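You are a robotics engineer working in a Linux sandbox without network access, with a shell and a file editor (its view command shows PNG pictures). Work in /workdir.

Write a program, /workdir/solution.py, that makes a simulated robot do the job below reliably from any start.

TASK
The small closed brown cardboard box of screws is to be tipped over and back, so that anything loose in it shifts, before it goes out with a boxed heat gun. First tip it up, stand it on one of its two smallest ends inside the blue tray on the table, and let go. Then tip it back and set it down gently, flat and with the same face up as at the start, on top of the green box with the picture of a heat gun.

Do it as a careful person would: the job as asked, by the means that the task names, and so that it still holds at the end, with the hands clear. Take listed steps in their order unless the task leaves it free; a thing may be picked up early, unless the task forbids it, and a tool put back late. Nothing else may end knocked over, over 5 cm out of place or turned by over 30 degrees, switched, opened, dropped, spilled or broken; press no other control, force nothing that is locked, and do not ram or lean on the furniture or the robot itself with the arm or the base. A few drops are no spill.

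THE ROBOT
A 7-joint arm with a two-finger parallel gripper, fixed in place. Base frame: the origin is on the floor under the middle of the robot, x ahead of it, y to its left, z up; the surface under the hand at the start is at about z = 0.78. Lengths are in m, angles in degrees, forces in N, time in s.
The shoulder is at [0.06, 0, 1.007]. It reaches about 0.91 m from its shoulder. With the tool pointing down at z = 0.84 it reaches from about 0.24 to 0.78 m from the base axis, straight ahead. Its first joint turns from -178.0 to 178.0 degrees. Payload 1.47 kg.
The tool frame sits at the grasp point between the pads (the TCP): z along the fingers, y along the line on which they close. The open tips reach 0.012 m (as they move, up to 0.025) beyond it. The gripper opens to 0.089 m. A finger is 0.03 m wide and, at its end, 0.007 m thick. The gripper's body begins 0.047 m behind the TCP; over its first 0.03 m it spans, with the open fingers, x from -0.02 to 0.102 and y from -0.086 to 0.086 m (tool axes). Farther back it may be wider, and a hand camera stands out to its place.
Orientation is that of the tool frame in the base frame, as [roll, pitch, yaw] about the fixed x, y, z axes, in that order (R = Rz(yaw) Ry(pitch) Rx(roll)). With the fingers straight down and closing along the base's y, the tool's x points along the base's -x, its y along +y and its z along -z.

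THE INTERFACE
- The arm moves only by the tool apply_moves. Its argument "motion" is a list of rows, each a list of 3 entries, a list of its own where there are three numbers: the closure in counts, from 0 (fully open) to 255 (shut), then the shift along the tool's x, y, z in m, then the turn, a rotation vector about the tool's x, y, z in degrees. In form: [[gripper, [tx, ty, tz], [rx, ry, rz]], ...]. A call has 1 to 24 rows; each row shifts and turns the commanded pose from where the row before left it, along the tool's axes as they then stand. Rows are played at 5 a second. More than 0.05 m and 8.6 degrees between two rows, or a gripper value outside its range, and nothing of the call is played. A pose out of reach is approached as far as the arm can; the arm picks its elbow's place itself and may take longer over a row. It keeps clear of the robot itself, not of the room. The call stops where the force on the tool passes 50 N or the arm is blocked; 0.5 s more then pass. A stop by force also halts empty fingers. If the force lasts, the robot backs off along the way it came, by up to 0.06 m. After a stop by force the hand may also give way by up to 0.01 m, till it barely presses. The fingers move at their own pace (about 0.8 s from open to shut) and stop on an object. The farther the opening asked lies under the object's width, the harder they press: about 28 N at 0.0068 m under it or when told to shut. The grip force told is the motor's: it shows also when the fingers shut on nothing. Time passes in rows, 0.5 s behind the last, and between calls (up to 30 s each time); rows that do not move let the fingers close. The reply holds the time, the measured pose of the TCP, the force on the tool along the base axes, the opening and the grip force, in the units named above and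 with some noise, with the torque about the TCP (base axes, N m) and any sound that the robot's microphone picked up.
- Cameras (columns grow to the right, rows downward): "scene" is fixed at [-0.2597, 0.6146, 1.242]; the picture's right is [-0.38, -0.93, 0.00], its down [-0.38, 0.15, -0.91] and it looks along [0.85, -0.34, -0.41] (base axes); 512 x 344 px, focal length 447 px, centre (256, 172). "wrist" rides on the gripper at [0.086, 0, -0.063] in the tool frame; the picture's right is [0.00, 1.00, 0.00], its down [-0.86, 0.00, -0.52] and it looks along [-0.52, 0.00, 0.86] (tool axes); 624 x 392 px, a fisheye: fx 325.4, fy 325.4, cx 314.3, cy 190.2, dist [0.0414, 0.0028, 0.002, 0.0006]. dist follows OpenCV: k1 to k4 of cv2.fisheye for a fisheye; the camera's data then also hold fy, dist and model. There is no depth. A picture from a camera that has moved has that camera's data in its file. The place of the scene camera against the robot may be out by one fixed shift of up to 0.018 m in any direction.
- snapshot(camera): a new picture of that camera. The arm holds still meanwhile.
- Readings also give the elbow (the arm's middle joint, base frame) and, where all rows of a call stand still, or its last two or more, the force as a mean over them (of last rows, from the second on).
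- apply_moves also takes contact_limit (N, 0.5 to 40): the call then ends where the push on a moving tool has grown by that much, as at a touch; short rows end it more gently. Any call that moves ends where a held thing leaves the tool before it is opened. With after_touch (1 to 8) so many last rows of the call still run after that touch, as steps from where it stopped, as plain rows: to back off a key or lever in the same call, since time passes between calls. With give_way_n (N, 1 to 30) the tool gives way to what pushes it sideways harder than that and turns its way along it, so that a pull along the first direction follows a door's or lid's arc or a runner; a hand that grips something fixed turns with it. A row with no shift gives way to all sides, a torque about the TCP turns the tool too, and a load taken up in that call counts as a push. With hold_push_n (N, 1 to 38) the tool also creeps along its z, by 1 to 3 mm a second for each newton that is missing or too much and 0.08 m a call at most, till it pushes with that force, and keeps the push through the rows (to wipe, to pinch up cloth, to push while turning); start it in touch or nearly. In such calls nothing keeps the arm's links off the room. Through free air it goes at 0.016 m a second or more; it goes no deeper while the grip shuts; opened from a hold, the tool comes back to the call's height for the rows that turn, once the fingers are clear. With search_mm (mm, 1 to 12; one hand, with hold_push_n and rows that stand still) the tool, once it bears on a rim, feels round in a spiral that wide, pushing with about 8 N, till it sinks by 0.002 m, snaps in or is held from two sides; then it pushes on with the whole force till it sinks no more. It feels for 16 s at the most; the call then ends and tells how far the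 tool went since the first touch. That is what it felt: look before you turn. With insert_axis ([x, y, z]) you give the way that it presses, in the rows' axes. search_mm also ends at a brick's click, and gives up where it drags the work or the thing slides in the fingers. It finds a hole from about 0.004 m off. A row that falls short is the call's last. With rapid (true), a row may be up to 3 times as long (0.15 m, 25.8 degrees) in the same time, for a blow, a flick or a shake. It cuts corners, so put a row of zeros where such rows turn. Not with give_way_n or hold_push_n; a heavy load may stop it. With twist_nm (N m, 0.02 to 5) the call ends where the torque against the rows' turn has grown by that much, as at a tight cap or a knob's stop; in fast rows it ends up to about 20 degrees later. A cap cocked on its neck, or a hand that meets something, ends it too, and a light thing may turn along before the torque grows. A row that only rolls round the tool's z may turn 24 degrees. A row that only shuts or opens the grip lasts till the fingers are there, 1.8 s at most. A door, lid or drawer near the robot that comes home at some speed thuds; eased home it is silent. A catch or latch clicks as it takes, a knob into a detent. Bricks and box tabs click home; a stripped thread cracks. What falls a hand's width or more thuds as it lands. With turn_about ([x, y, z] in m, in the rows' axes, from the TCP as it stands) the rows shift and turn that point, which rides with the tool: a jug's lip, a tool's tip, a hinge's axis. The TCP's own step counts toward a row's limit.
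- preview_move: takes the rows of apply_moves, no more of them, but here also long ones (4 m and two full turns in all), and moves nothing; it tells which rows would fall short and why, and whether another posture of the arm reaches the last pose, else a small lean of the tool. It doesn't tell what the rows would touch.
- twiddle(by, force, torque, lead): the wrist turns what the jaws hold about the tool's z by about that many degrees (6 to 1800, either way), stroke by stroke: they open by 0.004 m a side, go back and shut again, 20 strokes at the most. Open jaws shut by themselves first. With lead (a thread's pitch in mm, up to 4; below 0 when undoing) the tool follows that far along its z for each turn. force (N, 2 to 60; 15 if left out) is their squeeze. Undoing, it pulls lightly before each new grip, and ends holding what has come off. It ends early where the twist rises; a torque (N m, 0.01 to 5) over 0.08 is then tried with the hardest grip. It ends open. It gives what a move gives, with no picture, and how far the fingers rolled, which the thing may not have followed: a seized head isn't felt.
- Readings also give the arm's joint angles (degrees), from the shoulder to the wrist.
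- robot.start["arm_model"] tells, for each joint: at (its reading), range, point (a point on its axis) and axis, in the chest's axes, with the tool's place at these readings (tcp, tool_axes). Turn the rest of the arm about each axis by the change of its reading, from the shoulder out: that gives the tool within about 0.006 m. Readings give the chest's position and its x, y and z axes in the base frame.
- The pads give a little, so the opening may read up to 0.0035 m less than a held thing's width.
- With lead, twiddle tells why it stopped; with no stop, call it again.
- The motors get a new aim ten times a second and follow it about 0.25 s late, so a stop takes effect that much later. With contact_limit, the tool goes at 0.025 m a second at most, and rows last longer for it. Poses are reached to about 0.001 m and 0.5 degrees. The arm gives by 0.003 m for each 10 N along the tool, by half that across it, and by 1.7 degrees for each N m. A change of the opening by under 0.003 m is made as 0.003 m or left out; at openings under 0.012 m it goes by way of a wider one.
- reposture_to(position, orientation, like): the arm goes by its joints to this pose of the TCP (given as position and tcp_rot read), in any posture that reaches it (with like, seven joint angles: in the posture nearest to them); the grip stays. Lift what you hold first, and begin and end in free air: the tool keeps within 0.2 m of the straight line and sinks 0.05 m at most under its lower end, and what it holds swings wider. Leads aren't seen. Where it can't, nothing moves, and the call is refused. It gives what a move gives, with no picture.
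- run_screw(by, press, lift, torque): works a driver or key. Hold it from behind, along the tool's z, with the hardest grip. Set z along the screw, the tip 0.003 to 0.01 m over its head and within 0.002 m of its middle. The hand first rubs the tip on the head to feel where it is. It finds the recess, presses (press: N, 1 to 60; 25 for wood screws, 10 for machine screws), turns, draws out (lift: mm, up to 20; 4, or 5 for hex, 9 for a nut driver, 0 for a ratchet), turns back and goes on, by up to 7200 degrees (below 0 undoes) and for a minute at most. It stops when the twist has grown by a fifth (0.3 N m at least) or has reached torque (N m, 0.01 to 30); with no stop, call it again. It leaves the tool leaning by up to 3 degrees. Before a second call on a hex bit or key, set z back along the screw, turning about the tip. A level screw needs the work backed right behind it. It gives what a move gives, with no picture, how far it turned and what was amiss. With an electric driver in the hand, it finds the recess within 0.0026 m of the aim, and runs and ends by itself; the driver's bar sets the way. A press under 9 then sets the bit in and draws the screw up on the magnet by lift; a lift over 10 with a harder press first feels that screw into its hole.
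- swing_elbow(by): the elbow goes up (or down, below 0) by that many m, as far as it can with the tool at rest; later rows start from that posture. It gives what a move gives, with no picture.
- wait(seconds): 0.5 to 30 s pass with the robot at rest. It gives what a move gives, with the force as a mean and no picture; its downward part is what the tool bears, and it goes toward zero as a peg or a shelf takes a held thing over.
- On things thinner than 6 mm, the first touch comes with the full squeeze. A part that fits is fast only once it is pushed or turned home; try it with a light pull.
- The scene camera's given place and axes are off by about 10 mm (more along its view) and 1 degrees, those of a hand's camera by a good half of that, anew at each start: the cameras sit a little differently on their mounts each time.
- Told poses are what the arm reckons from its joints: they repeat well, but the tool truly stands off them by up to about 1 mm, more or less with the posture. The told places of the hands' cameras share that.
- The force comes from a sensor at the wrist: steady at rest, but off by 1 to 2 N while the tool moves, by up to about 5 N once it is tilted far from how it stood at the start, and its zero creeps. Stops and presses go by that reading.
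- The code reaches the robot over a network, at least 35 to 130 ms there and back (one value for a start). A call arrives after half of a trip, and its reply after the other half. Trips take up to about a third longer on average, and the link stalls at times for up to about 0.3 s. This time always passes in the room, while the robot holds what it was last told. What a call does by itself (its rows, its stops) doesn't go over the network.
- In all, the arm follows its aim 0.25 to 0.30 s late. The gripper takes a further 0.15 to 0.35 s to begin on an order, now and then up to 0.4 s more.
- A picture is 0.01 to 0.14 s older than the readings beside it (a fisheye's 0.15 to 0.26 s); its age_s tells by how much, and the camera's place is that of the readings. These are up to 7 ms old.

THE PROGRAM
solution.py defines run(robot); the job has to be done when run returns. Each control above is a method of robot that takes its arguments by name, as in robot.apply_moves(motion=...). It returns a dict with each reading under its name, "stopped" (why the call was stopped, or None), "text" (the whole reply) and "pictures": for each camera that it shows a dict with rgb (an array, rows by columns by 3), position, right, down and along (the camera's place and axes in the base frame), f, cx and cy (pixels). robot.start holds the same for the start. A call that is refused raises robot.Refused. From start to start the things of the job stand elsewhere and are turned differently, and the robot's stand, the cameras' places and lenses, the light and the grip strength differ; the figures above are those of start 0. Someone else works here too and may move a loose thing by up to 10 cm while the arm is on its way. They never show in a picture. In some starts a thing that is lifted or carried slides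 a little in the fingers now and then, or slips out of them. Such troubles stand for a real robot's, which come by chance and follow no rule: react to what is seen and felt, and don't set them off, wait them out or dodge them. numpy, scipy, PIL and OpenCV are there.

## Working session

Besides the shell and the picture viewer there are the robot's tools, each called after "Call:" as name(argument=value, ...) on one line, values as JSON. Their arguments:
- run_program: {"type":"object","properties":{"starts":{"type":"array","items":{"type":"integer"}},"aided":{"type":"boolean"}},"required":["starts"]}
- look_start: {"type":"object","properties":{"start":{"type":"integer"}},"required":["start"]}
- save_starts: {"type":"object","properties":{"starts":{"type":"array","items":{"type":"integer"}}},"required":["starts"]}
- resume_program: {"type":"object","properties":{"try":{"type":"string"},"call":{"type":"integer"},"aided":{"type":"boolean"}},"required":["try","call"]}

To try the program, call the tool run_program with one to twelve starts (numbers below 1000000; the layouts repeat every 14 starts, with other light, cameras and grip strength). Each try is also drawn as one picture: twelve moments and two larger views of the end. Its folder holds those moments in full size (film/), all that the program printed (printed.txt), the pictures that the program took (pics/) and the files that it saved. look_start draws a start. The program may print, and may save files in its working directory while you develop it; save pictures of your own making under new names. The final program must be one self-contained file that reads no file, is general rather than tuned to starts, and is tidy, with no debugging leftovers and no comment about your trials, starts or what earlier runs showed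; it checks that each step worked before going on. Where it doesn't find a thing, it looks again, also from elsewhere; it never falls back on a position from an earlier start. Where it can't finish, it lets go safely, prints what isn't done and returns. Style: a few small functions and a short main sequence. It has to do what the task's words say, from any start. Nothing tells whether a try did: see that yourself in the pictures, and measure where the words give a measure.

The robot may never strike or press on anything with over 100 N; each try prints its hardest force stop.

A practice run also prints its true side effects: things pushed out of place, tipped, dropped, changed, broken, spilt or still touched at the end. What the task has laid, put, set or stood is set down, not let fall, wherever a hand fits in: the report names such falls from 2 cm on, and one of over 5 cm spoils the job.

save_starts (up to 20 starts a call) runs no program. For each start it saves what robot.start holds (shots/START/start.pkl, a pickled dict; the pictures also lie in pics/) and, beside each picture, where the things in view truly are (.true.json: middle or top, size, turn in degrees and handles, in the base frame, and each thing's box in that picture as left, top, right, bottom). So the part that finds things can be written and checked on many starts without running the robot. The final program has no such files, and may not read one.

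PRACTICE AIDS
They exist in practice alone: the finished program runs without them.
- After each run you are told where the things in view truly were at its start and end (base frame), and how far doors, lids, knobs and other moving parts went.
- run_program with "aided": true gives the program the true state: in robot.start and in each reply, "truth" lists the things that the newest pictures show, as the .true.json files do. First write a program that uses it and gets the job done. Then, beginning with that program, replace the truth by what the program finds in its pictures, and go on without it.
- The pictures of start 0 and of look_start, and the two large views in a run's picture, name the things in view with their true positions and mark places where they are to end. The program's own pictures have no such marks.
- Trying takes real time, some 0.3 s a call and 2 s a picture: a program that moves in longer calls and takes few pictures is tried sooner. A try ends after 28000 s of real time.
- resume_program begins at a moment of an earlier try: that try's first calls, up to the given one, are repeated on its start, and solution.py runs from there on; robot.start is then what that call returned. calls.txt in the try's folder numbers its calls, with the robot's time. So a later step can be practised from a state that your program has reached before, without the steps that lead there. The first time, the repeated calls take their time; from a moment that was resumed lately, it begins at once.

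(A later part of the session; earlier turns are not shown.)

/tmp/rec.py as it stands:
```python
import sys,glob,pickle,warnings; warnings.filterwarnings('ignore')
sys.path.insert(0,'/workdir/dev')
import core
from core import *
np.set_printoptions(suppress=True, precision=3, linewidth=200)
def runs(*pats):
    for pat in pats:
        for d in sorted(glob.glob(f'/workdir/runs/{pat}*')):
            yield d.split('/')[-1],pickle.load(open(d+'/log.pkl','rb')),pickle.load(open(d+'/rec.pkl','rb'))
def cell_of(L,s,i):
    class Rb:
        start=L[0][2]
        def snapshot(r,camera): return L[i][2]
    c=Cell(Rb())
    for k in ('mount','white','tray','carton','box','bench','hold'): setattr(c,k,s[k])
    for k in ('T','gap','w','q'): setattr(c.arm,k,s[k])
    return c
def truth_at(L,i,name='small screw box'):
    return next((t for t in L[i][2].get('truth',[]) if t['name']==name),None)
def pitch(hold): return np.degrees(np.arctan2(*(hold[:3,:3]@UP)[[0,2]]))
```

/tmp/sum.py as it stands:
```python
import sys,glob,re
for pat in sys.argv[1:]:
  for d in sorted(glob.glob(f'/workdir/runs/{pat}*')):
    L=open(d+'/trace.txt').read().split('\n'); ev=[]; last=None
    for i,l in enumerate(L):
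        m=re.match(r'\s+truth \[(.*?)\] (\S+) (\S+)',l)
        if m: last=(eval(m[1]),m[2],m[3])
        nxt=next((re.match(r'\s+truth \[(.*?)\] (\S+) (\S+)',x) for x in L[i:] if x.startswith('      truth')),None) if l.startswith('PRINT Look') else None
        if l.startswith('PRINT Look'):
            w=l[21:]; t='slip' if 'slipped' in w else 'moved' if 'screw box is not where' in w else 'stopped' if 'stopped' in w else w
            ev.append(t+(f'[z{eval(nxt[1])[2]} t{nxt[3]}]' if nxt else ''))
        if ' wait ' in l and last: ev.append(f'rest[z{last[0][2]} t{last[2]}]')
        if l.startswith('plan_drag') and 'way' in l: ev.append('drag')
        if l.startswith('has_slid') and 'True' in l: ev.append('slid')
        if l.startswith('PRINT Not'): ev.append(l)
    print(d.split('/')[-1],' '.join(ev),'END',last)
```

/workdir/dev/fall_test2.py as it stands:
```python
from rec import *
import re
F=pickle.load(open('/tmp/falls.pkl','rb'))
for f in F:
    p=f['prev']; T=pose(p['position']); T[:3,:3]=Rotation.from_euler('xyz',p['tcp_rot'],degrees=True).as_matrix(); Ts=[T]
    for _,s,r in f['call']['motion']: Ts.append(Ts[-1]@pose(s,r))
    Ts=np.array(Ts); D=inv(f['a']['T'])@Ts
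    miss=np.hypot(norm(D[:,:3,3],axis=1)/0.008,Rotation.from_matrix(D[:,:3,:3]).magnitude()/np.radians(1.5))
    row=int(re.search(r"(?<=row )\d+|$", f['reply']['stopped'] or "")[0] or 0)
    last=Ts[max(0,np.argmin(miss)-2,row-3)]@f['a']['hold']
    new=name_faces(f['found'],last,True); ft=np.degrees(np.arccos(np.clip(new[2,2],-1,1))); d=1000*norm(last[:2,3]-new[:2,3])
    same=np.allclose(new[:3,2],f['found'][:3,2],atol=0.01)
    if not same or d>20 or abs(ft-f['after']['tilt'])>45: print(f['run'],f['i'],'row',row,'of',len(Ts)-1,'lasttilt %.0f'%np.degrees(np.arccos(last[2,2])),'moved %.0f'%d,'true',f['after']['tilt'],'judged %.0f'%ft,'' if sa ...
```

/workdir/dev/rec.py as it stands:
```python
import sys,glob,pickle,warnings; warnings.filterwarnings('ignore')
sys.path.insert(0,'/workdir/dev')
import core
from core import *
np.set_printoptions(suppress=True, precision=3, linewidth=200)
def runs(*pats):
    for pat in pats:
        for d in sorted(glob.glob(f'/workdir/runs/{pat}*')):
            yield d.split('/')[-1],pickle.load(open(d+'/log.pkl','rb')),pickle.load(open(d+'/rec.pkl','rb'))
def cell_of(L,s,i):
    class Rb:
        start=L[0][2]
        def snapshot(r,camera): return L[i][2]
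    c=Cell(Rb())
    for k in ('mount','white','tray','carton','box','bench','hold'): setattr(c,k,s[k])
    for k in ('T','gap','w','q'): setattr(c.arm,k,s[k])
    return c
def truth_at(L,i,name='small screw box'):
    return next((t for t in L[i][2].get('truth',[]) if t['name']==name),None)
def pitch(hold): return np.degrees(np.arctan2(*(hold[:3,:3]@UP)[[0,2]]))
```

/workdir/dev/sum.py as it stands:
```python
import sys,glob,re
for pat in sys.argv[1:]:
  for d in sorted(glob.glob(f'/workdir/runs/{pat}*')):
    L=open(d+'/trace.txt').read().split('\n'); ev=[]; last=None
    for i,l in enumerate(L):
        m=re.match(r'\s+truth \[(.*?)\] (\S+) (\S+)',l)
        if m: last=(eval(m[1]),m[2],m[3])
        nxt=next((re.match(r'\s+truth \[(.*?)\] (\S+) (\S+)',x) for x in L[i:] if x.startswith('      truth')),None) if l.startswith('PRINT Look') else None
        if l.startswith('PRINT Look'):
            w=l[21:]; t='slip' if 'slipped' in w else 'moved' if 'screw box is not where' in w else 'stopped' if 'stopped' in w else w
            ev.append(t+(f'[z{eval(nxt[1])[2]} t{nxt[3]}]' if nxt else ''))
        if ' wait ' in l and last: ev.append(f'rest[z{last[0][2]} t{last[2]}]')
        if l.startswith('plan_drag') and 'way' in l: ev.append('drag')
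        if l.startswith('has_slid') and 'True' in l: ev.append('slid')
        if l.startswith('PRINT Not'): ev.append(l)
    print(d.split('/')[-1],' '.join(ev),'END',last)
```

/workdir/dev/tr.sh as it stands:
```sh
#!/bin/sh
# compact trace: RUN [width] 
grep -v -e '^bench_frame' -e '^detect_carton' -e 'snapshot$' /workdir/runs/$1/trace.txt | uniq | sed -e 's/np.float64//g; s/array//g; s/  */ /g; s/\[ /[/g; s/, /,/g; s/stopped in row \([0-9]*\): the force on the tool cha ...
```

```bash
cd /workdir/dev; export OMP_NUM_THREADS=1; sed -i 's/np.argmin(miss)-2/np.argmin(miss+1e-3*np.arange(len(miss)))-2/' fall_test2.py; python3 fall_test2.py; sh tr.sh 017_start94 190 | awk '/#12[6-9] /{p=1} /#147 /{p=0} p'; sh tr.sh 017_start93 190 | awk '/#5[5-9] /{p=1} /#70 /{p=0} p'
```

```text
012_start4 19 row 8 of 9 lasttilt 0 moved 30 true 90 judged 90 
013_start12 70 row 7 of 14 lasttilt 50 moved 30 true 0 judged 0 
013_start4 60 row 12 of 13 lasttilt 55 moved 23 true 0 judged 0 
014_start61 38 row 7 of 10 lasttilt 10 moved 87 true 180 judged 180 
014_start70 110 row 9 of 15 lasttilt 118 moved 24 true 180 judged 180 
014_start70 129 row 10 of 22 lasttilt 170 moved 82 true 0 judged 0 
015_start76 35 row 11 of 13 lasttilt 0 moved 86 true 180 judged 180 
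015_start76 79 row 11 of 14 lasttilt 180 moved 96 true 0 judged 0 
015_start76 115 row 4 of 5 lasttilt 0 moved 22 true 0 judged 0 
016_start84 66 row 10 of 13 lasttilt 65 moved 29 true 0 judged 0 
016_start85 96 row 10 of 14 lasttilt 70 moved 36 true 0 judged 0 
017_start86 55 row 13 of 13 lasttilt 45 moved 24 true 0 judged 0 
017_start89 55 row 8 of 10 lasttilt 180 moved 49 true 0 judged 0 CHANGED
017_start93 33 row 6 of 11 lasttilt 0 moved 107 true 90 judged 90 
017_start93 61 row 11 of 17 lasttilt 90 moved 221 true 90 judged 90 CHANGED
017_start93 95 row 5 of 14 lasttilt 90 moved 30 true 90 judged 90 
017_start94 41 row 8 of 9 lasttilt 0 moved 114 true 180 judged 180 
017_start94 138 row 5 of 18 lasttilt 90 moved 29 true 0 judged 180 CHANGED
017_start97 25 row 8 of 10 lasttilt 0 moved 86 true 180 judged 180 
 #127 3 281.3 [0.4027,0.2703,0.9403] [179.8,-15.2,92.9]  0.0556 0.0 
 #128 5 6 285.5 [0.4025,0.2703,0.8625] [-179.4,-14.9,92.7]  0.0556 0.0 
 #129 6 287.9 [0.4026,0.2702,0.8625] [-179.5,-14.9,92.7]  0.0341 24.2 
 truth [0.402,0.269,0.834] 93.0 90 in tool [-0.008 -0. 0.027]
 #130 5 289.6 [0.4026,0.2697,0.8923] [179.9,-15.2,92.4]  0.0341 24.7 
 truth [0.403,0.268,0.864] 92.0 91 in tool [-0.009 0. 0.027]
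 truth [0.403,0.269,0.864] 92.0 91 in tool [-0.008 0. 0.027]
has_slid () -> False T([-0.0073 0.0006 0.0276] rv[89.5 -14.9 -0. ]) 0.1s
 #132 17 294.8 [0.4469,0.2344,0.8932] [180.0,-15.1,-10.8]  0.0341 24.4 
 truth [0.45,0.234,0.834] -11.0 90 in tool [-0.012 -0. 0.058]
has_slid () -> True T([-0.0139 0.0006 0.0589] rv[89.5 -14.7 -0. ]) 0.1s
 #134 4 297.3 [0.4444,0.2356,0.924] [180.0,-15.1,-11.3]  0.0341 24.6 
 truth [0.448,0.235,0.865] -11.0 90 in tool [-0.012 -0. 0.058]
has_slid () -> False T([-0.0139 0.0006 0.0589] rv[89.5 -14.7 -0. ]) 0.1s
 #136 4 8 299.0 [0.4455,0.2348,0.9246] [180.0,-14.6,-11.4]  0.0341 24.8 
 truth [0.448,0.234,0.865] -11.0 90 in tool [-0.012 0. 0.058]
 #137 18 2.5 303.2 [0.4449,0.2348,0.8984] [180.0,-14.6,-11.5]  0.0341 24.3 
 truth [0.448,0.234,0.839] -11.0 90 in tool [-0.012 0. 0.058]
 #138 18 2.5 304.8 [0.445,0.2348,0.8937] [180.0,-14.6,-11.4]  0.0341 24.4 TOUCH 5
 truth [0.448,0.234,0.834] -11.0 90 in tool [-0.012 0. 0.059]
 #139 6 307.1 [0.445,0.2348,0.8937] [180.0,-14.6,-11.4]  0.0551 0.1 
 truth [0.447,0.234,0.834] -11.0 90 in tool [-0.013 0. 0.058]
 #140 7 309.1 [0.4452,0.235,0.9635] [180.0,-14.6,-11.4]  0.0551 0.1 
 #141 wait 0 311.2 [0.4451,0.2349,0.9633] [180.0,-14.6,-11.4]  0.0551 0.1 
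 truth [0.447,0.234,0.834] -11.0 90 in tool [-0.031 0.001 0.126]
track  -> T([0.4472 0.2351 0.834 ] rv[-90. 0. -13.]) proof 0.89 0.1s
plan_transfer (carton_spots/0.96) -> (G(front[0. 0. 1.] tilt -30.0 carry 60.0 up[0. 0. 1.] w0.07),way) 0.1s
 #143 6 314.1 [0.4451,0.2349,0.9633] [180.0,-14.6,-11.4]  0.0889 0.1 
 #144 17 318.2 [0.4495,0.2446,0.9402] [179.8,29.9,76.8]  0.0889 0.1 
 truth [0.447,0.234,0.834] -11.0 90 in tool [0.043 -0. 0.097]
track  -> T([0.4477 0.2338 0.834 ] rv[-90. 0. -12.4]) proof 0.94 0.1s
 #146 3 319.6 [0.4493,0.2433,0.9402] [179.8,30.4,77.4]  0.0889 0.0 
 #55 7 118.3 [0.281,0.4601,0.8576] [-179.8,-14.8,37.8]  0.034 25.9 
 truth [0.259,0.443,0.815] 128.0 90 in tool [-0.038 0. 0.034]
has_slid () -> True T([-0.0434 0.0004 0.0437] rv[88.8 73.9 -1. ]) 0.2s
 #57 4 122.6 [0.3034,0.4784,0.9] [-179.8,-15.0,37.3]  0.034 25.8 
 truth [0.281,0.461,0.857] 75.0 90 in tool [-0.039 0. 0.034]
 truth [0.281,0.461,0.857] 74.0 90 in tool [-0.039 0. 0.034]
has_slid () -> False T([-0.0434 0.0004 0.0437] rv[88.8 73.9 -1. ]) 0.2s
 #59 4 8 124.4 [0.303,0.4785,0.8983] [180.0,-15.9,38.1]  0.034 26.0 
 truth [0.282,0.461,0.855] 36.0 90 in tool [-0.038 0.001 0.034]
 #60 18 2.5 128.6 [0.303,0.4784,0.8716] [180.0,-15.9,38.1]  0.034 25.5 
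 truth [0.281,0.461,0.829] 36.0 90 in tool [-0.039 0. 0.033]
 #61 17 2.5 131.3 [0.3029,0.4788,0.8594] [179.6,-16.1,37.7]  0.034 25.7 TOUCH 11
 truth [0.282,0.462,0.816] 21.0 90 in tool [-0.038 0. 0.034]
 #62 6 133.5 [0.3029,0.4788,0.8594] [179.6,-16.1,37.7]  0.0551 0.0 
 truth [0.282,0.462,0.815] 11.0 90 in tool [-0.038 0. 0.035]
 #63 7 135.5 [0.3027,0.4781,0.9297] [-179.7,-16.2,37.5]  0.0551 0.0 
 #64 wait 0 137.5 [0.3028,0.4781,0.9296] [-179.7,-16.2,37.5]  0.0551 0.0 
 truth [0.282,0.462,0.815] 11.0 90 in tool [-0.057 0.001 0.103]
track  -> T([0.2824 0.4623 0.815 ] rv[-52. -90. 0.]) proof 0.95 0.1s
plan_transfer (tray_spots/0.96) -> (G(front[0. 1. 0.] tilt 52.5 carry 52.5 up[-0. -1. -0.] w0.035),way) 0.9s
 #66 8 141.0 [0.2606,0.445,0.8982] [179.9,-52.5,38.4]  0.0551 0.0 
 truth [0.282,0.462,0.815] 11.0 90 in tool [-0.049 -0. 0.072]
track  -> T([0.2838 0.4634 0.815 ] rv[-51.8 -90. 0. ]) proof 0.96 0.1s
 #68 3 142.5 [0.2617,0.4459,0.8984] [179.9,-52.5,38.4]  0.0551 0.1 
 #69 5 6 146.3 [0.2616,0.4464,0.8279] [179.9,-52.5,38.4]  0.0551 0.1 
 truth [0.282,0.462,0.815] 11.0 90 in tool [0.005 0. 0.028]
track  -> T([0.2837 0.4629 0.815 ] rv[-51.9 -90. 0. ]) proof 0.95 0.1s
 #71 3 6 147.8 [0.2623,0.4453,0.8281] [179.9,-52.5,37.9]  0.0551 0.1 
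 #72 6 150.2 [0.2623,0.4453,0.8282] [179.9,-52.5,37.9]  0.034 24.8 
 truth [0.283,0.461,0.815] 129.0 90 in tool [0.005 0. 0.029]
 #73 10 152.8 [0.2622,0.4452,0.964] [-180.0,-52.5,37.9]  0.034 24.7 
 truth [0.283,0.461,0.95] -170.0 90 in tool [0.005 0. 0.029]
has_slid () -> False T([0.0064 -0.0008 0.03 ] rv[90.4 37.5 0.1]) 0.2s
 #75 11 156.6 [0.4982,0.334,0.9644] [-179.8,-52.2,-10.0]  0.0241 0.0 stopped in row 10: the held thing left the tool; the commanded pose is ['heard: thud','stopped in row 10: the held thing 
 truth [0.475,0.354,0.819] 10.0 90 in tool [-0.131 -0.015 0.068]
PRINT Looking again: the screw box slipped out of the fingers.
 #76 6 159.0 [0.4981,0.3339,0.9643] [-179.8,-52.2,-10.0]  0.0551 0.1 
let_go () -> None 0.0s
 #77 12 162.0 [0.362,0.2307,1.1201] [-180.0,-0.1,-9.8]  0.0551 0.1 
 #78 repos 0 164.3 [0.3707,0.2189,1.1197] [-179.8,-10.0,65.2]  0.0551 0.1 
 #79 8 166.6 [0.4802,0.2945,1.0809] [179.9,-30.9,35.0]  0.0551 0.1 
 truth [0.475,0.354,0.819] 10.0 90 in tool [-0.109 -0.052 0.24 ]
search (blue tray) -> (T([0.5447 0.341 0.84 ] rv[0. 0. -38.3]),.) 0.4s
 #81 11 169.8 [0.614,0.0644,1.0801] [-179.8,-31.2,6.6]  0.0551 0.1 
 truth [0.475,0.354,0.819] 10.0 90 in tool [-0.225 -0.303 0.17 ]
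search (heat gun box) -> (T([0.6953 0.0752 0.82 ] rv[0. 0. -136.]),.) 0.5s
 #83 13 173.5 [0.4127,0.3077,1.0787] [179.7,-31.0,41.1]  0.0551 0.1 
 truth [0.475,0.354,0.819] 10.0 90 in tool [-0.067 0.005 0.262]
search  -> (T([0.475 0.3563 0.819 ] rv[-86.9 90. 0. ]),.) 1.2s
name_faces () -> T([0.475 0.3563 0.819 ] rv[-93.1 -90. 0. ]) last T([0.473 0.3602 0.9516] rv[0.3 -89.9 -89.2]) fell True 0.0s
plan_transfer (tray_spots/0.96) -> (G(front[0. 1. 0.] tilt -30.0 carry -30.0 up[0. 1. 0.] w0.035),way) 0.5s
 #85 13 178.5 [0.5029,0.3555,0.9397] [179.9,30.1,-3.1]  0.0551 0.1 
 truth [0.475,0.354,0.819] 10.0 90 in tool [0.037 0.003 0.118]
track  -> T([0.4734 0.3556 0.819 ] rv[-93.1 -90. 0. ]) proof 0.93 0.1s
 #87 3 179.9 [0.5012,0.3537,0.9397] [179.9,30.1,-3.1]  0.0551 0.0 
 #88 6 6 185.3 [0.5016,0.3554,0.8322] [-179.6,30.1,-2.8]  0.0551 0.1 
 #89 6 187.7 [0.5016,0.3554,0.8324] [-179.6,30.1,-2.8]  0.034 24.7 
 truth [0.474,0.356,0.819] -96.0 90 in tool [-0.017 0.001 0.025]
 #90 11 190.5 [0.5013,0.3552,0.9652] [179.6,29.7,-3.2]  0.034 25.2 
 truth [0.474,0.356,0.952] -71.0 91 in tool [-0.017 0.001 0.025]
has_slid () -> False T([-0.0177 0.0013 0.0257] rv[-89.5 59.9 -179.3]) 0.2s
 #92 12 194.6 [0.5226,0.3056,0.9648] [179.9,30.3,-69.6]  0.034 24.9 
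 truth [0.513,0.331,0.951] -173.0 91 in tool [-0.016 0. 0.026]
has_slid () -> False T([-0.0177 0.0013 0.0257] rv[-89.5 59.9 -179.3]) 0.2s
track (blue tray) -> T([0.548 0.3376 0.84 ] rv[0. 0. -39.1]) proof 0.97 0.1s
 #94 15 8 200.1 [0.5222,0.3053,0.8914] [-179.7,0.0,-70.1]  0.034 25.0 
 truth [0.516,0.321,0.866] -71.0 90 in tool [-0.017 0.001 0.025]
 #95 14 8 201.6 [0.5221,0.3049,0.8928] [179.9,-24.2,-69.9]  0.0241 0.0 stopped in row 5: the held thing left the tool; the commanded pose is ['stopped in row 5: the held thing left the tool;
 truth [0.529,0.285,0.819] 63.0 90 in tool [-0.011 0. 0.076]
PRINT Looking again: the screw box slipped out of the fingers.
 #96 6 204.0 [0.522,0.3051,0.8927] [179.9,-24.2,-69.9]  0.0551 0.0 
 #97 7 206.0 [0.5222,0.3055,0.963] [179.9,-24.1,-69.9]  0.0551 0.1 
let_go () -> None 0.0s
 #98 12 209.0 [0.376,0.2086,1.1201] [-179.9,-0.1,-69.9]  0.0551 0.0 
 #99 repos 0 212.5 [0.3702,0.2185,1.1202] [-179.9,-9.9,65.2]  0.0551 0.0 
 #100 8 214.8 [0.48,0.2949,1.08] [179.9,-31.1,35.3]  0.0551 0.1 
 truth [0.529,0.285,0.819] 63.0 90 in tool [-0.105 0.036 0.241]
search (blue tray) -> (T([0.5445 0.3414 0.84 ] rv[0. 0. 141.6]),.) 0.4s
 #102 11 218.0 [0.6152,0.0653,1.0804] [-179.7,-30.9,6.5]  0.0551 0.1 
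 truth [0.529,0.285,0.819] 63.0 90 in tool [-0.186 -0.227 0.194]
search (heat gun box) -> (T([0.6967 0.0761 0.82 ] rv[0. 0. -136.]),.) 0.2s
 #104 11 221.1 [0.4517,0.2701,1.079] [179.7,-30.8,34.4]  0.0551 0.1 
 truth [0.529,0.285,0.819] 63.0 90 in tool [-0.071 0.03 0.26 ]
search  -> (T([0.5305 0.2876 0.819 ] rv[159.6 90. 0. ]),.) 1.2s
name_faces () -> T([0.5305 0.2876 0.819 ] rv[-159.6 -90. 0. ]) last T([0.5172 0.3148 0.8628] rv[90.3 -44.9 109.6]) fell True 0.0s
plan_transfer (tray_spots/0.96) -> (G(front[-0. -1. -0.] tilt -37.5 carry -37.5 up[-0. -1. -0.] w0.035),way) 0.7s
 #106 17 227.1 [0.5205,0.3146,0.94] [179.8,37.7,110.4]  0.0551 0.0 
 truth [0.529,0.285,0.819] 63.0 90 in tool [0.05 -0.003 0.115]
track  -> T([0.5306 0.2854 0.819 ] rv[-160.1 -90. 0. ]) proof 0.95 0.1s
 #108 3 228.6 [0.5213,0.3111,0.9398] [-179.7,37.3,110.2]  0.0551 0.2 
 #109 6 6 233.9 [0.5212,0.3118,0.8321] [179.5,37.3,109.7]  0.0551 0.1 
 #110 6 236.3 [0.5212,0.3118,0.8322] [179.4,37.3,109.6]  0.034 25.3 
 truth [0.53,0.285,0.819] -155.0 90 in tool [-0.014 -0.001 0.028]
 #111 11 239.1 [0.5213,0.3122,0.9644] [-179.5,37.6,109.8]  0.034 25.2 
 truth [0.53,0.286,0.951] -137.0 91 in tool [-0.014 -0. 0.027]
has_slid () -> False T([-0.0143 -0.0003 0.0275] rv[89.3 52.7 179.2]) 0.2s
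 #113 11 242.8 [0.4913,0.3287,0.9652] [180.0,37.6,170.0]  0.034 24.6 
 truth [0.518,0.323,0.952] -70.0 90 in tool [-0.014 -0.001 0.027]
 truth [0.518,0.323,0.952] -71.0 90 in tool [-0.014 -0.001 0.027]
has_slid () -> False T([-0.0143 -0.0003 0.0275] rv[89.3 52.7 179.2]) 0.1s
track (blue tray) -> T([0.5464 0.3409 0.84 ] rv[0. 0. 141.2]) proof 0.95 0.1s
 #115 16 8 248.2 [0.4916,0.3283,0.8924] [179.8,7.4,170.4]  0.034 24.7 
 truth [0.509,0.325,0.867] 171.0 90 in tool [-0.014 -0. 0.027]
 #116 15 8 251.8 [0.4914,0.3281,0.8921] [-180.0,-52.6,170.0]  0.034 25.1 
 truth [0.478,0.33,0.862] 170.0 90 in tool [-0.016 -0. 0.029]
 #117 18 2.5 256.0 [0.4913,0.3283,0.8652] [-179.9,-52.6,170.0]  0.034 25.4 
 truth [0.478,0.33,0.835] 170.0 90 in tool [-0.016 -0.001 0.029]
 #118 18 2.5 257.2 [0.4915,0.3284,0.8649] [-180.0,-52.6,170.0]  0.034 24.9 TOUCH 3
 #119 6 259.4 [0.4915,0.3284,0.8649] [-180.0,-52.6,170.0]  0.0551 0.1 
 truth [0.478,0.33,0.834] 170.0 90 in tool [-0.016 -0.001 0.03 ]
 #120 8 261.6 [0.4912,0.3282,0.9395] [-180.0,-52.6,170.0]  0.0551 0.2 
 #121 wait 0 263.6 [0.4912,0.3282,0.9394] [-180.0,-52.6,170.0]  0.0551 0.0 
 truth [0.478,0.33,0.834] 170.0 90 in tool [-0.076 -0.001 0.075]
track  -> T([0.4783 0.3332 0.834 ] rv[-90. 0. -10.1]) proof 0.92 0.1s
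plan_transfer (carton_spots/0.96) -> (G(front[0. 0. 1.] tilt -30.0 carry 60.0 up[0. 0. 1.] w0.07),way) 0.1s
 #123 6 266.3 [0.4912,0.3282,0.9394] [-180.0,-52.6,170.0]  0.0888 0.0 
 #124 20 270.9 [0.4801,0.3424,0.9399] [180.0,30.1,79.8]  0.0888 0.0 
 truth [0.478,0.33,0.834] 170.0 90 in tool [0.042 0. 0.098]
track  -> T([0.4785 0.3289 0.834 ] rv[-90. 0. -9.6]) proof 0.92 0.1s
 #126 3 272.3 [0.48,0.3383,0.9404] [-179.9,30.1,80.4]  0.0888 0.0 
 #127 5 6 276.4 [0.4805,0.3383,0.8617] [-179.9,30.1,80.4]  0.0888 0.1 
 #128 6 278.8 [0.4806,0.3384,0.8625] [180.0,30.1,80.4]  0.0681 23.1 
 truth [0.479,0.33,0.834] 170.0 90 in tool [0.007 -0. 0.029]
 #129 14 282.4 [0.4802,0.3384,0.9645] [-180.0,-3.9,80.5]  0.0681 23.6 
 truth [0.481,0.347,0.936] 170.0 56 in tool [0.007 -0.001 0.029]
 #130 14 285.8 [0.4808,0.3387,0.9652] [-179.9,-59.8,80.2]  0.0681 23.3 
 truth [0.485,0.366,0.956] 170.0 0 in tool [0.006 -0. 0.028]
has_slid () -> False T([0.0059 -0.0005 0.0295] rv[120.1 -0. 90. ]) 0.1s
 #132 14 289.4 [0.6598,0.0443,0.9645] [-179.7,-59.9,36.6]  0.0681 23.3 
 truth [0.682,0.061,0.956] 127.0 0 in tool [0.007 -0. 0.028]
has_slid () -> False T([0.0059 -0.0005 0.0295] rv[120.1 -0. 90. ]) 0.1s
lid_agreement () -> 0.969759 0.0s
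 #134 9 8 292.9 [0.6603,0.0451,0.9171] [179.5,-60.2,37.3]  0.0681 23.6 
 truth [0.682,0.062,0.908] 127.0 0 in tool [0.006 -0.001 0.028]
 #135 18 2.5 297.1 [0.6598,0.0444,0.8903] [-179.6,-59.8,36.6]  0.0681 23.1 
 truth [0.681,0.061,0.881] 127.0 0 in tool [0.006 -0. 0.028]
 #136 18 2.5 298.9 [0.6604,0.0449,0.8862] [-179.8,-60.0,36.9]  0.0684 23.4 TOUCH 6
 truth [0.682,0.062,0.878] 127.0 0 in tool [0.007 -0.001 0.028]
 #137 6 301.1 [0.6604,0.045,0.8863] [-179.9,-60.0,37.0]  0.0888 0.0 
 truth [0.682,0.062,0.877] 127.0 0 in tool [0.006 -0.001 0.028]
 #138 7 303.1 [0.6594,0.0447,0.9559] [-179.8,-60.0,36.9]  0.0888 0.1 
 #139 wait 0 305.2 [0.6594,0.0449,0.9561] [-179.8,-60.0,36.9]  0.0888 0.0 
 truth [0.682,0.062,0.877] 127.0 0 in tool [-0.054 0. 0.064]
track  -> T([0.6841 0.0621 0.8775] rv[0. 0. -52.3]) proof 0.94 0.1s
 #141 5 306.9 [0.6591,0.0447,1.0162] [-179.8,-60.0,36.9]  0.0888 0.0 
PRINT Done: the screw box stood on end in the tray and now lies on the heat gun box.
PRINT It fell on the way,so which face is up was judged from how it rolled.
```

Call:
run_program(starts=[97,89,103,104,105,106,107,108,109,110,111,112], aided=true)

```text
start 97: the program ran to its end; ended at 142 s after 70 calls; force stops 0; side effects: none; picture: runs/018_start97/film.png
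truly, at the start (base frame, m): small screw box middle [0.196, 0.554, 0.797], turned -66.0 degrees; parts tray top [0.341, 0.371, 0.784], turned -151.0 degrees; sample heat gun box middle [0.568, 0.196, 0.82], turned -135.0 degrees; parts tray middle [0.341, 0.371, 0.84], turned -151.0 degrees; parts tray middle [0.78, -0.016, 0.84], turned -43.0 degrees
truly, at the end (base frame, m): small screw box middle [0.553, 0.186, 0.877], turned -113.0 degrees; sample heat gun box middle [0.568, 0.196, 0.82], turned -135.0 degrees; parts tray middle [0.341, 0.371, 0.84], turned -151.0 degrees; parts tray middle [0.78, -0.016, 0.84], turned -43.0 degrees
truly, parts that move: heat gun switch slides from 0 (shut) to 16 (open) mm: 0 at the start, 0 to 0 on the way, 0 at the end
Looking again: the screw box slipped out of the fingers.
Done: the screw box stood on end in the tray and now lies on the heat gun box.
It fell on the way, so which face is up was judged from how it rolled.

start 89: the program ran to its end; ended at 114 s after 51 calls; force stops 0; side effects: none; picture: runs/018_start89/film.png
truly, at the start (base frame, m): small screw box middle [0.207, 0.47, 0.797], turned 178.0 degrees; parts tray top [0.395, 0.26, 0.784], turned -97.0 degrees; sample heat gun box middle [0.675, -0.009, 0.82], turned -140.0 degrees; parts tray middle [0.395, 0.26, 0.84], turned -97.0 degrees
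truly, at the end (base frame, m): small screw box middle [0.674, -0.008, 0.877], turned -136.0 degrees; sample heat gun box middle [0.675, -0.009, 0.82], turned -140.0 degrees; parts tray middle [0.892, -0.199, 0.84], turned -43.0 degrees; parts tray middle [0.395, 0.26, 0.84], turned -97.0 degrees
truly, parts that move: heat gun switch slides from 0 (shut) to 16 (open) mm: 0 at the start, 0 to 0 on the way, 0 at the end
Done: the screw box stood on end in the tray and now lies on the heat gun box.

start 103: the program ran to its end; ended at 115 s after 52 calls; force stops 0; side effects: none; picture: runs/018_start103/film.png
truly, at the start (base frame, m): small screw box middle [0.207, 0.47, 0.797], turned 178.0 degrees; parts tray top [0.395, 0.26, 0.784], turned -97.0 degrees; sample heat gun box middle [0.675, -0.009, 0.82], turned -140.0 degrees; parts tray middle [0.395, 0.26, 0.84], turned -97.0 degrees
truly, at the end (base frame, m): small screw box middle [0.673, -0.012, 0.877], turned -136.0 degrees; sample heat gun box middle [0.675, -0.009, 0.82], turned -140.0 degrees; parts tray middle [0.892, -0.199, 0.84], turned -43.0 degrees; parts tray middle [0.395, 0.26, 0.84], turned -97.0 degrees
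truly, parts that move: heat gun switch slides from 0 (shut) to 16 (open) mm: 0 at the start, 0 to 0 on the way, 0 at the end
Done: the screw box stood on end in the tray and now lies on the heat gun box.

start 104: the program ran to its end; ended at 179 s after 84 calls; force stops 0; side effects: none; picture: runs/018_start104/film.png
truly, at the start (base frame, m): small screw box middle [0.126, 0.694, 0.797], turned -135.0 degrees; parts tray top [0.352, 0.547, 0.784], turned -61.0 degrees; sample heat gun box middle [0.529, 0.306, 0.82], turned -135.0 degrees; parts tray middle [0.352, 0.547, 0.84], turned -61.0 degrees
truly, at the end (base frame, m): small screw box middle [0.507, 0.299, 0.877], turned 152.0 degrees; parts tray top [0.352, 0.547, 0.784], turned -61.0 degrees; sample heat gun box middle [0.529, 0.306, 0.82], turned -135.0 degrees; parts tray middle [0.741, 0.093, 0.84], turned -43.0 degrees; parts tray middle [0.352, 0.547, 0.84], turned -61.0 degrees
truly, parts that move: heat gun switch slides from 0 (shut) to 16 (open) mm: 0 at the start, 0 to 0 on the way, 0 at the end
Done: the screw box stood on end in the tray and now lies on the heat gun box.

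start 105: the program ran to its end; ended at 134 s after 65 calls; force stops 0; side effects: none; picture: runs/018_start105/film.png
truly, at the start (base frame, m): small screw box middle [0.088, 0.591, 0.797], turned -135.0 degrees; parts tray top [0.228, 0.414, 0.784], turned -107.0 degrees; sample heat gun box middle [0.491, 0.202, 0.82], turned -135.0 degrees; parts tray middle [0.228, 0.414, 0.84], turned -107.0 degrees
truly, at the end (base frame, m): small screw box middle [0.49, 0.205, 0.877], turned 70.0 degrees; sample heat gun box middle [0.491, 0.202, 0.82], turned -135.0 degrees; parts tray middle [0.228, 0.414, 0.84], turned -107.0 degrees; parts tray middle [0.703, -0.01, 0.84], turned -43.0 degrees
truly, parts that move: heat gun switch slides from 0 (shut) to 16 (open) mm: 0 at the start, 0 to 0 on the way, 0 at the end
Done: the screw box stood on end in the tray and now lies on the heat gun box.

start 106: the program ran to its end; ended at 451 s after 205 calls; force stops 0; side effects: none; picture: runs/018_start106/film.png
truly, at the start (base frame, m): small screw box middle [0.144, 0.499, 0.797], turned -71.0 degrees; parts tray top [0.416, 0.327, 0.784], turned -39.0 degrees; sample heat gun box middle [0.562, 0.067, 0.82], turned -135.0 degrees; parts tray middle [0.416, 0.327, 0.84], turned -39.0 degrees
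truly, at the end (base frame, m): small screw box middle [0.567, 0.069, 0.877], turned 98.0 degrees; parts tray top [0.416, 0.326, 0.784], turned -39.0 degrees; sample heat gun box middle [0.562, 0.067, 0.82], turned -135.0 degrees; parts tray middle [0.774, -0.145, 0.84], turned -43.0 degrees; parts tray middle [0.416, 0.326, 0.84], turned -39.0 degrees
truly, parts that move: heat gun switch slides from 0 (shut) to 16 (open) mm: 0 at the start, 0 to 0 on the way, 0 at the end
Looking again: the screw box slipped out of the fingers.
Looking again: the screw box slipped out of the fingers.
Looking again: the screw box slipped out of the fingers.
Looking again: the screw box slipped out of the fingers.
Looking again: the screw box slipped out of the fingers.
Looking again: the screw box slipped out of the fingers.
Done: the screw box stood on end in the tray and now lies on the heat gun box.
It fell on the way, so which face is up was judged from how it rolled.

start 107: the program ran to its end; ended at 107 s after 49 calls; force stops 0; side effects: none; picture: runs/018_start107/film.png
truly, at the start (base frame, m): small screw box middle [0.228, 0.438, 0.797], turned -137.0 degrees; sample heat gun box middle [0.692, 0.072, 0.82], turned -135.0 degrees; parts tray middle [0.543, 0.34, 0.84], turned -39.0 degrees
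truly, at the end (base frame, m): small screw box middle [0.678, 0.06, 0.877], turned -113.0 degrees; sample heat gun box middle [0.692, 0.072, 0.82], turned -135.0 degrees; parts tray middle [0.543, 0.34, 0.84], turned -39.0 degrees; parts tray middle [0.904, -0.14, 0.84], turned -43.0 degrees
Done: the screw box stood on end in the tray and now lies on the heat gun box.

start 108: the program ran to its end; ended at 105 s after 51 calls; force stops 0; side effects: none; picture: runs/018_start108/film.png
truly, at the start (base frame, m): small screw box middle [0.38, 0.548, 0.797], turned 73.0 degrees; parts tray top [0.433, 0.248, 0.784], turned -136.0 degrees; sample heat gun box middle [0.693, 0.035, 0.82], turned 48.0 degrees; parts tray middle [0.433, 0.248, 0.84], turned -136.0 degrees
truly, at the end (base frame, m): small screw box middle [0.691, 0.036, 0.877], turned 63.0 degrees; sample heat gun box middle [0.693, 0.035, 0.82], turned 48.0 degrees; parts tray middle [0.433, 0.248, 0.84], turned -136.0 degrees; parts tray middle [0.921, -0.158, 0.84], turned -43.0 degrees
Done: the screw box stood on end in the tray and now lies on the heat gun box.

start 109: the program ran to its end; ended at 148 s after 70 calls; force stops 0; side effects: none; picture: runs/018_start109/film.png
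truly, at the start (base frame, m): small screw box middle [0.125, 0.695, 0.797], turned -135.0 degrees; sample heat gun box middle [0.528, 0.306, 0.82], turned -135.0 degrees; parts tray middle [0.265, 0.477, 0.84], turned -51.0 degrees
truly, at the end (base frame, m): small screw box middle [0.529, 0.311, 0.877], turned 93.0 degrees; sample heat gun box middle [0.528, 0.306, 0.82], turned -135.0 degrees; parts tray middle [0.265, 0.477, 0.84], turned -51.0 degrees; parts tray middle [0.74, 0.094, 0.84], turned -43.0 degrees
truly, parts that move: heat gun switch slides from 0 (shut) to 16 (open) mm: 0 at the start, 0 to 0 on the way, 0 at the end
Done: the screw box stood on end in the tray and now lies on the heat gun box.

start 110: the program ran to its end; ended at 145 s after 66 calls; force stops 0; side effects: none; picture: runs/018_start110/film.png
truly, at the start (base frame, m): small screw box middle [0.239, 0.615, 0.797], turned 57.0 degrees; parts tray top [0.392, 0.443, 0.784], turned -44.0 degrees; sample heat gun box middle [0.578, 0.177, 0.82], turned 44.0 degrees; parts tray middle [0.392, 0.443, 0.84], turned -44.0 degrees
truly, at the end (base frame, m): small screw box middle [0.551, 0.176, 0.877], turned 79.0 degrees; sample heat gun box middle [0.578, 0.177, 0.82], turned 44.0 degrees; parts tray middle [0.392, 0.443, 0.84], turned -44.0 degrees; parts tray middle [0.816, 0.018, 0.84], turned -43.0 degrees
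truly, parts that move: heat gun switch slides from 0 (shut) to 16 (open) mm: 0 at the start, 0 to 0 on the way, 0 at the end
Done: the screw box stood on end in the tray and now lies on the heat gun box.

start 111: the program ran to its end; ended at 243 s after 118 calls; force stops 0; side effects: none; picture: runs/018_start111/film.png
truly, at the start (base frame, m): small screw box middle [0.196, 0.554, 0.797], turned -66.0 degrees; parts tray top [0.341, 0.371, 0.784], turned -151.0 degrees; sample heat gun box middle [0.568, 0.196, 0.82], turned -135.0 degrees; parts tray middle [0.341, 0.371, 0.84], turned -151.0 degrees
truly, at the end (base frame, m): small screw box middle [0.572, 0.197, 0.877], turned 111.0 degrees; parts tray top [0.341, 0.371, 0.784], turned -151.0 degrees; sample heat gun box middle [0.568, 0.196, 0.82], turned -135.0 degrees; parts tray middle [0.341, 0.371, 0.84], turned -151.0 degrees; parts tray middle [0.78, -0.016, 0.84], turned -43.0 degrees
truly, parts that move: heat gun switch slides from 0 (shut) to 16 (open) mm: 0 at the start, 0 to 0 on the way, 0 at the end
Looking again: the screw box slipped out of the fingers.
Looking again: the screw box slipped out of the fingers.
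Done: the screw box stood on end in the tray and now lies on the heat gun box.
It fell on the way, so which face is up was judged from how it rolled.

start 112: the program ran to its end; ended at 99 s after 49 calls; force stops 0; side effects: none; picture: runs/018_start112/film.png
truly, at the start (base frame, m): small screw box middle [0.291, 0.565, 0.797], turned 61.0 degrees; parts tray top [0.455, 0.348, 0.784], turned -152.0 degrees; sample heat gun box middle [0.66, 0.123, 0.82], turned 56.0 degrees; parts tray middle [0.455, 0.348, 0.84], turned -152.0 degrees
truly, at the end (base frame, m): small screw box middle [0.659, 0.122, 0.877], turned -48.0 degrees; sample heat gun box middle [0.66, 0.123, 0.82], turned 56.0 degrees; parts tray middle [0.455, 0.348, 0.84], turned -152.0 degrees; parts tray middle [0.868, -0.104, 0.84], turned -43.0 degrees
Done: the screw box stood on end in the tray and now lies on the heat gun box.
```

```bash
cd /workdir/dev; python3 sum.py 018; ls /workdir/runs/018_start106
```

```text
018_start103 rest[z0.834 t90] rest[z0.877 t0] END ((0.673, -0.012, 0.877), '-136.0', '0')
018_start104 drag drag rest[z0.797 t0] rest[z0.834 t90] rest[z0.877 t0] END ((0.507, 0.299, 0.877), '152.0', '0')
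018_start105 rest[z0.797 t0] rest[z0.834 t90] rest[z0.877 t0] END ((0.49, 0.205, 0.877), '70.0', '0')
018_start106 slip[z0.801 t0] slip[z0.801 t0] slid rest[z0.801 t0] slip[z0.801 t0] drag rest[z0.801 t0] slip[z0.801 t0] rest[z0.834 t90] slip[z0.801 t0] slip[z0.801 t0] rest[z0.877 t0] END ((0.567, 0.069, 0.877), '98.0', '0')
018_start107 rest[z0.834 t90] rest[z0.877 t0] END ((0.678, 0.06, 0.877), '-113.0', '0')
018_start108 rest[z0.834 t90] rest[z0.877 t0] END ((0.691, 0.036, 0.877), '63.0', '0')
018_start109 rest[z0.797 t0] rest[z0.834 t90] rest[z0.877 t0] END ((0.529, 0.311, 0.877), '93.0', '0')
018_start110 rest[z0.797 t0] rest[z0.834 t90] rest[z0.877 t0] END ((0.551, 0.176, 0.877), '79.0', '0')
018_start111 slip[z0.801 t180] rest[z0.802 t180] rest[z0.834 t90] rest[z0.834 t90] slip[z0.801 t0] rest[z0.877 t0] END ((0.572, 0.197, 0.877), '111.0', '0')
018_start112 rest[z0.834 t90] rest[z0.877 t0] END ((0.659, 0.122, 0.877), '-48.0', '0')
018_start89 rest[z0.834 t90] rest[z0.877 t0] END ((0.674, -0.008, 0.877), '-136.0', '0')
018_start97 slip[z0.797 t0] rest[z0.834 t90] rest[z0.877 t0] END ((0.553, 0.186, 0.877), '-113.0', '0')
calls.txt
film
film.png
log.pkl
pics
printed.txt
solution.py
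trace.txt
```

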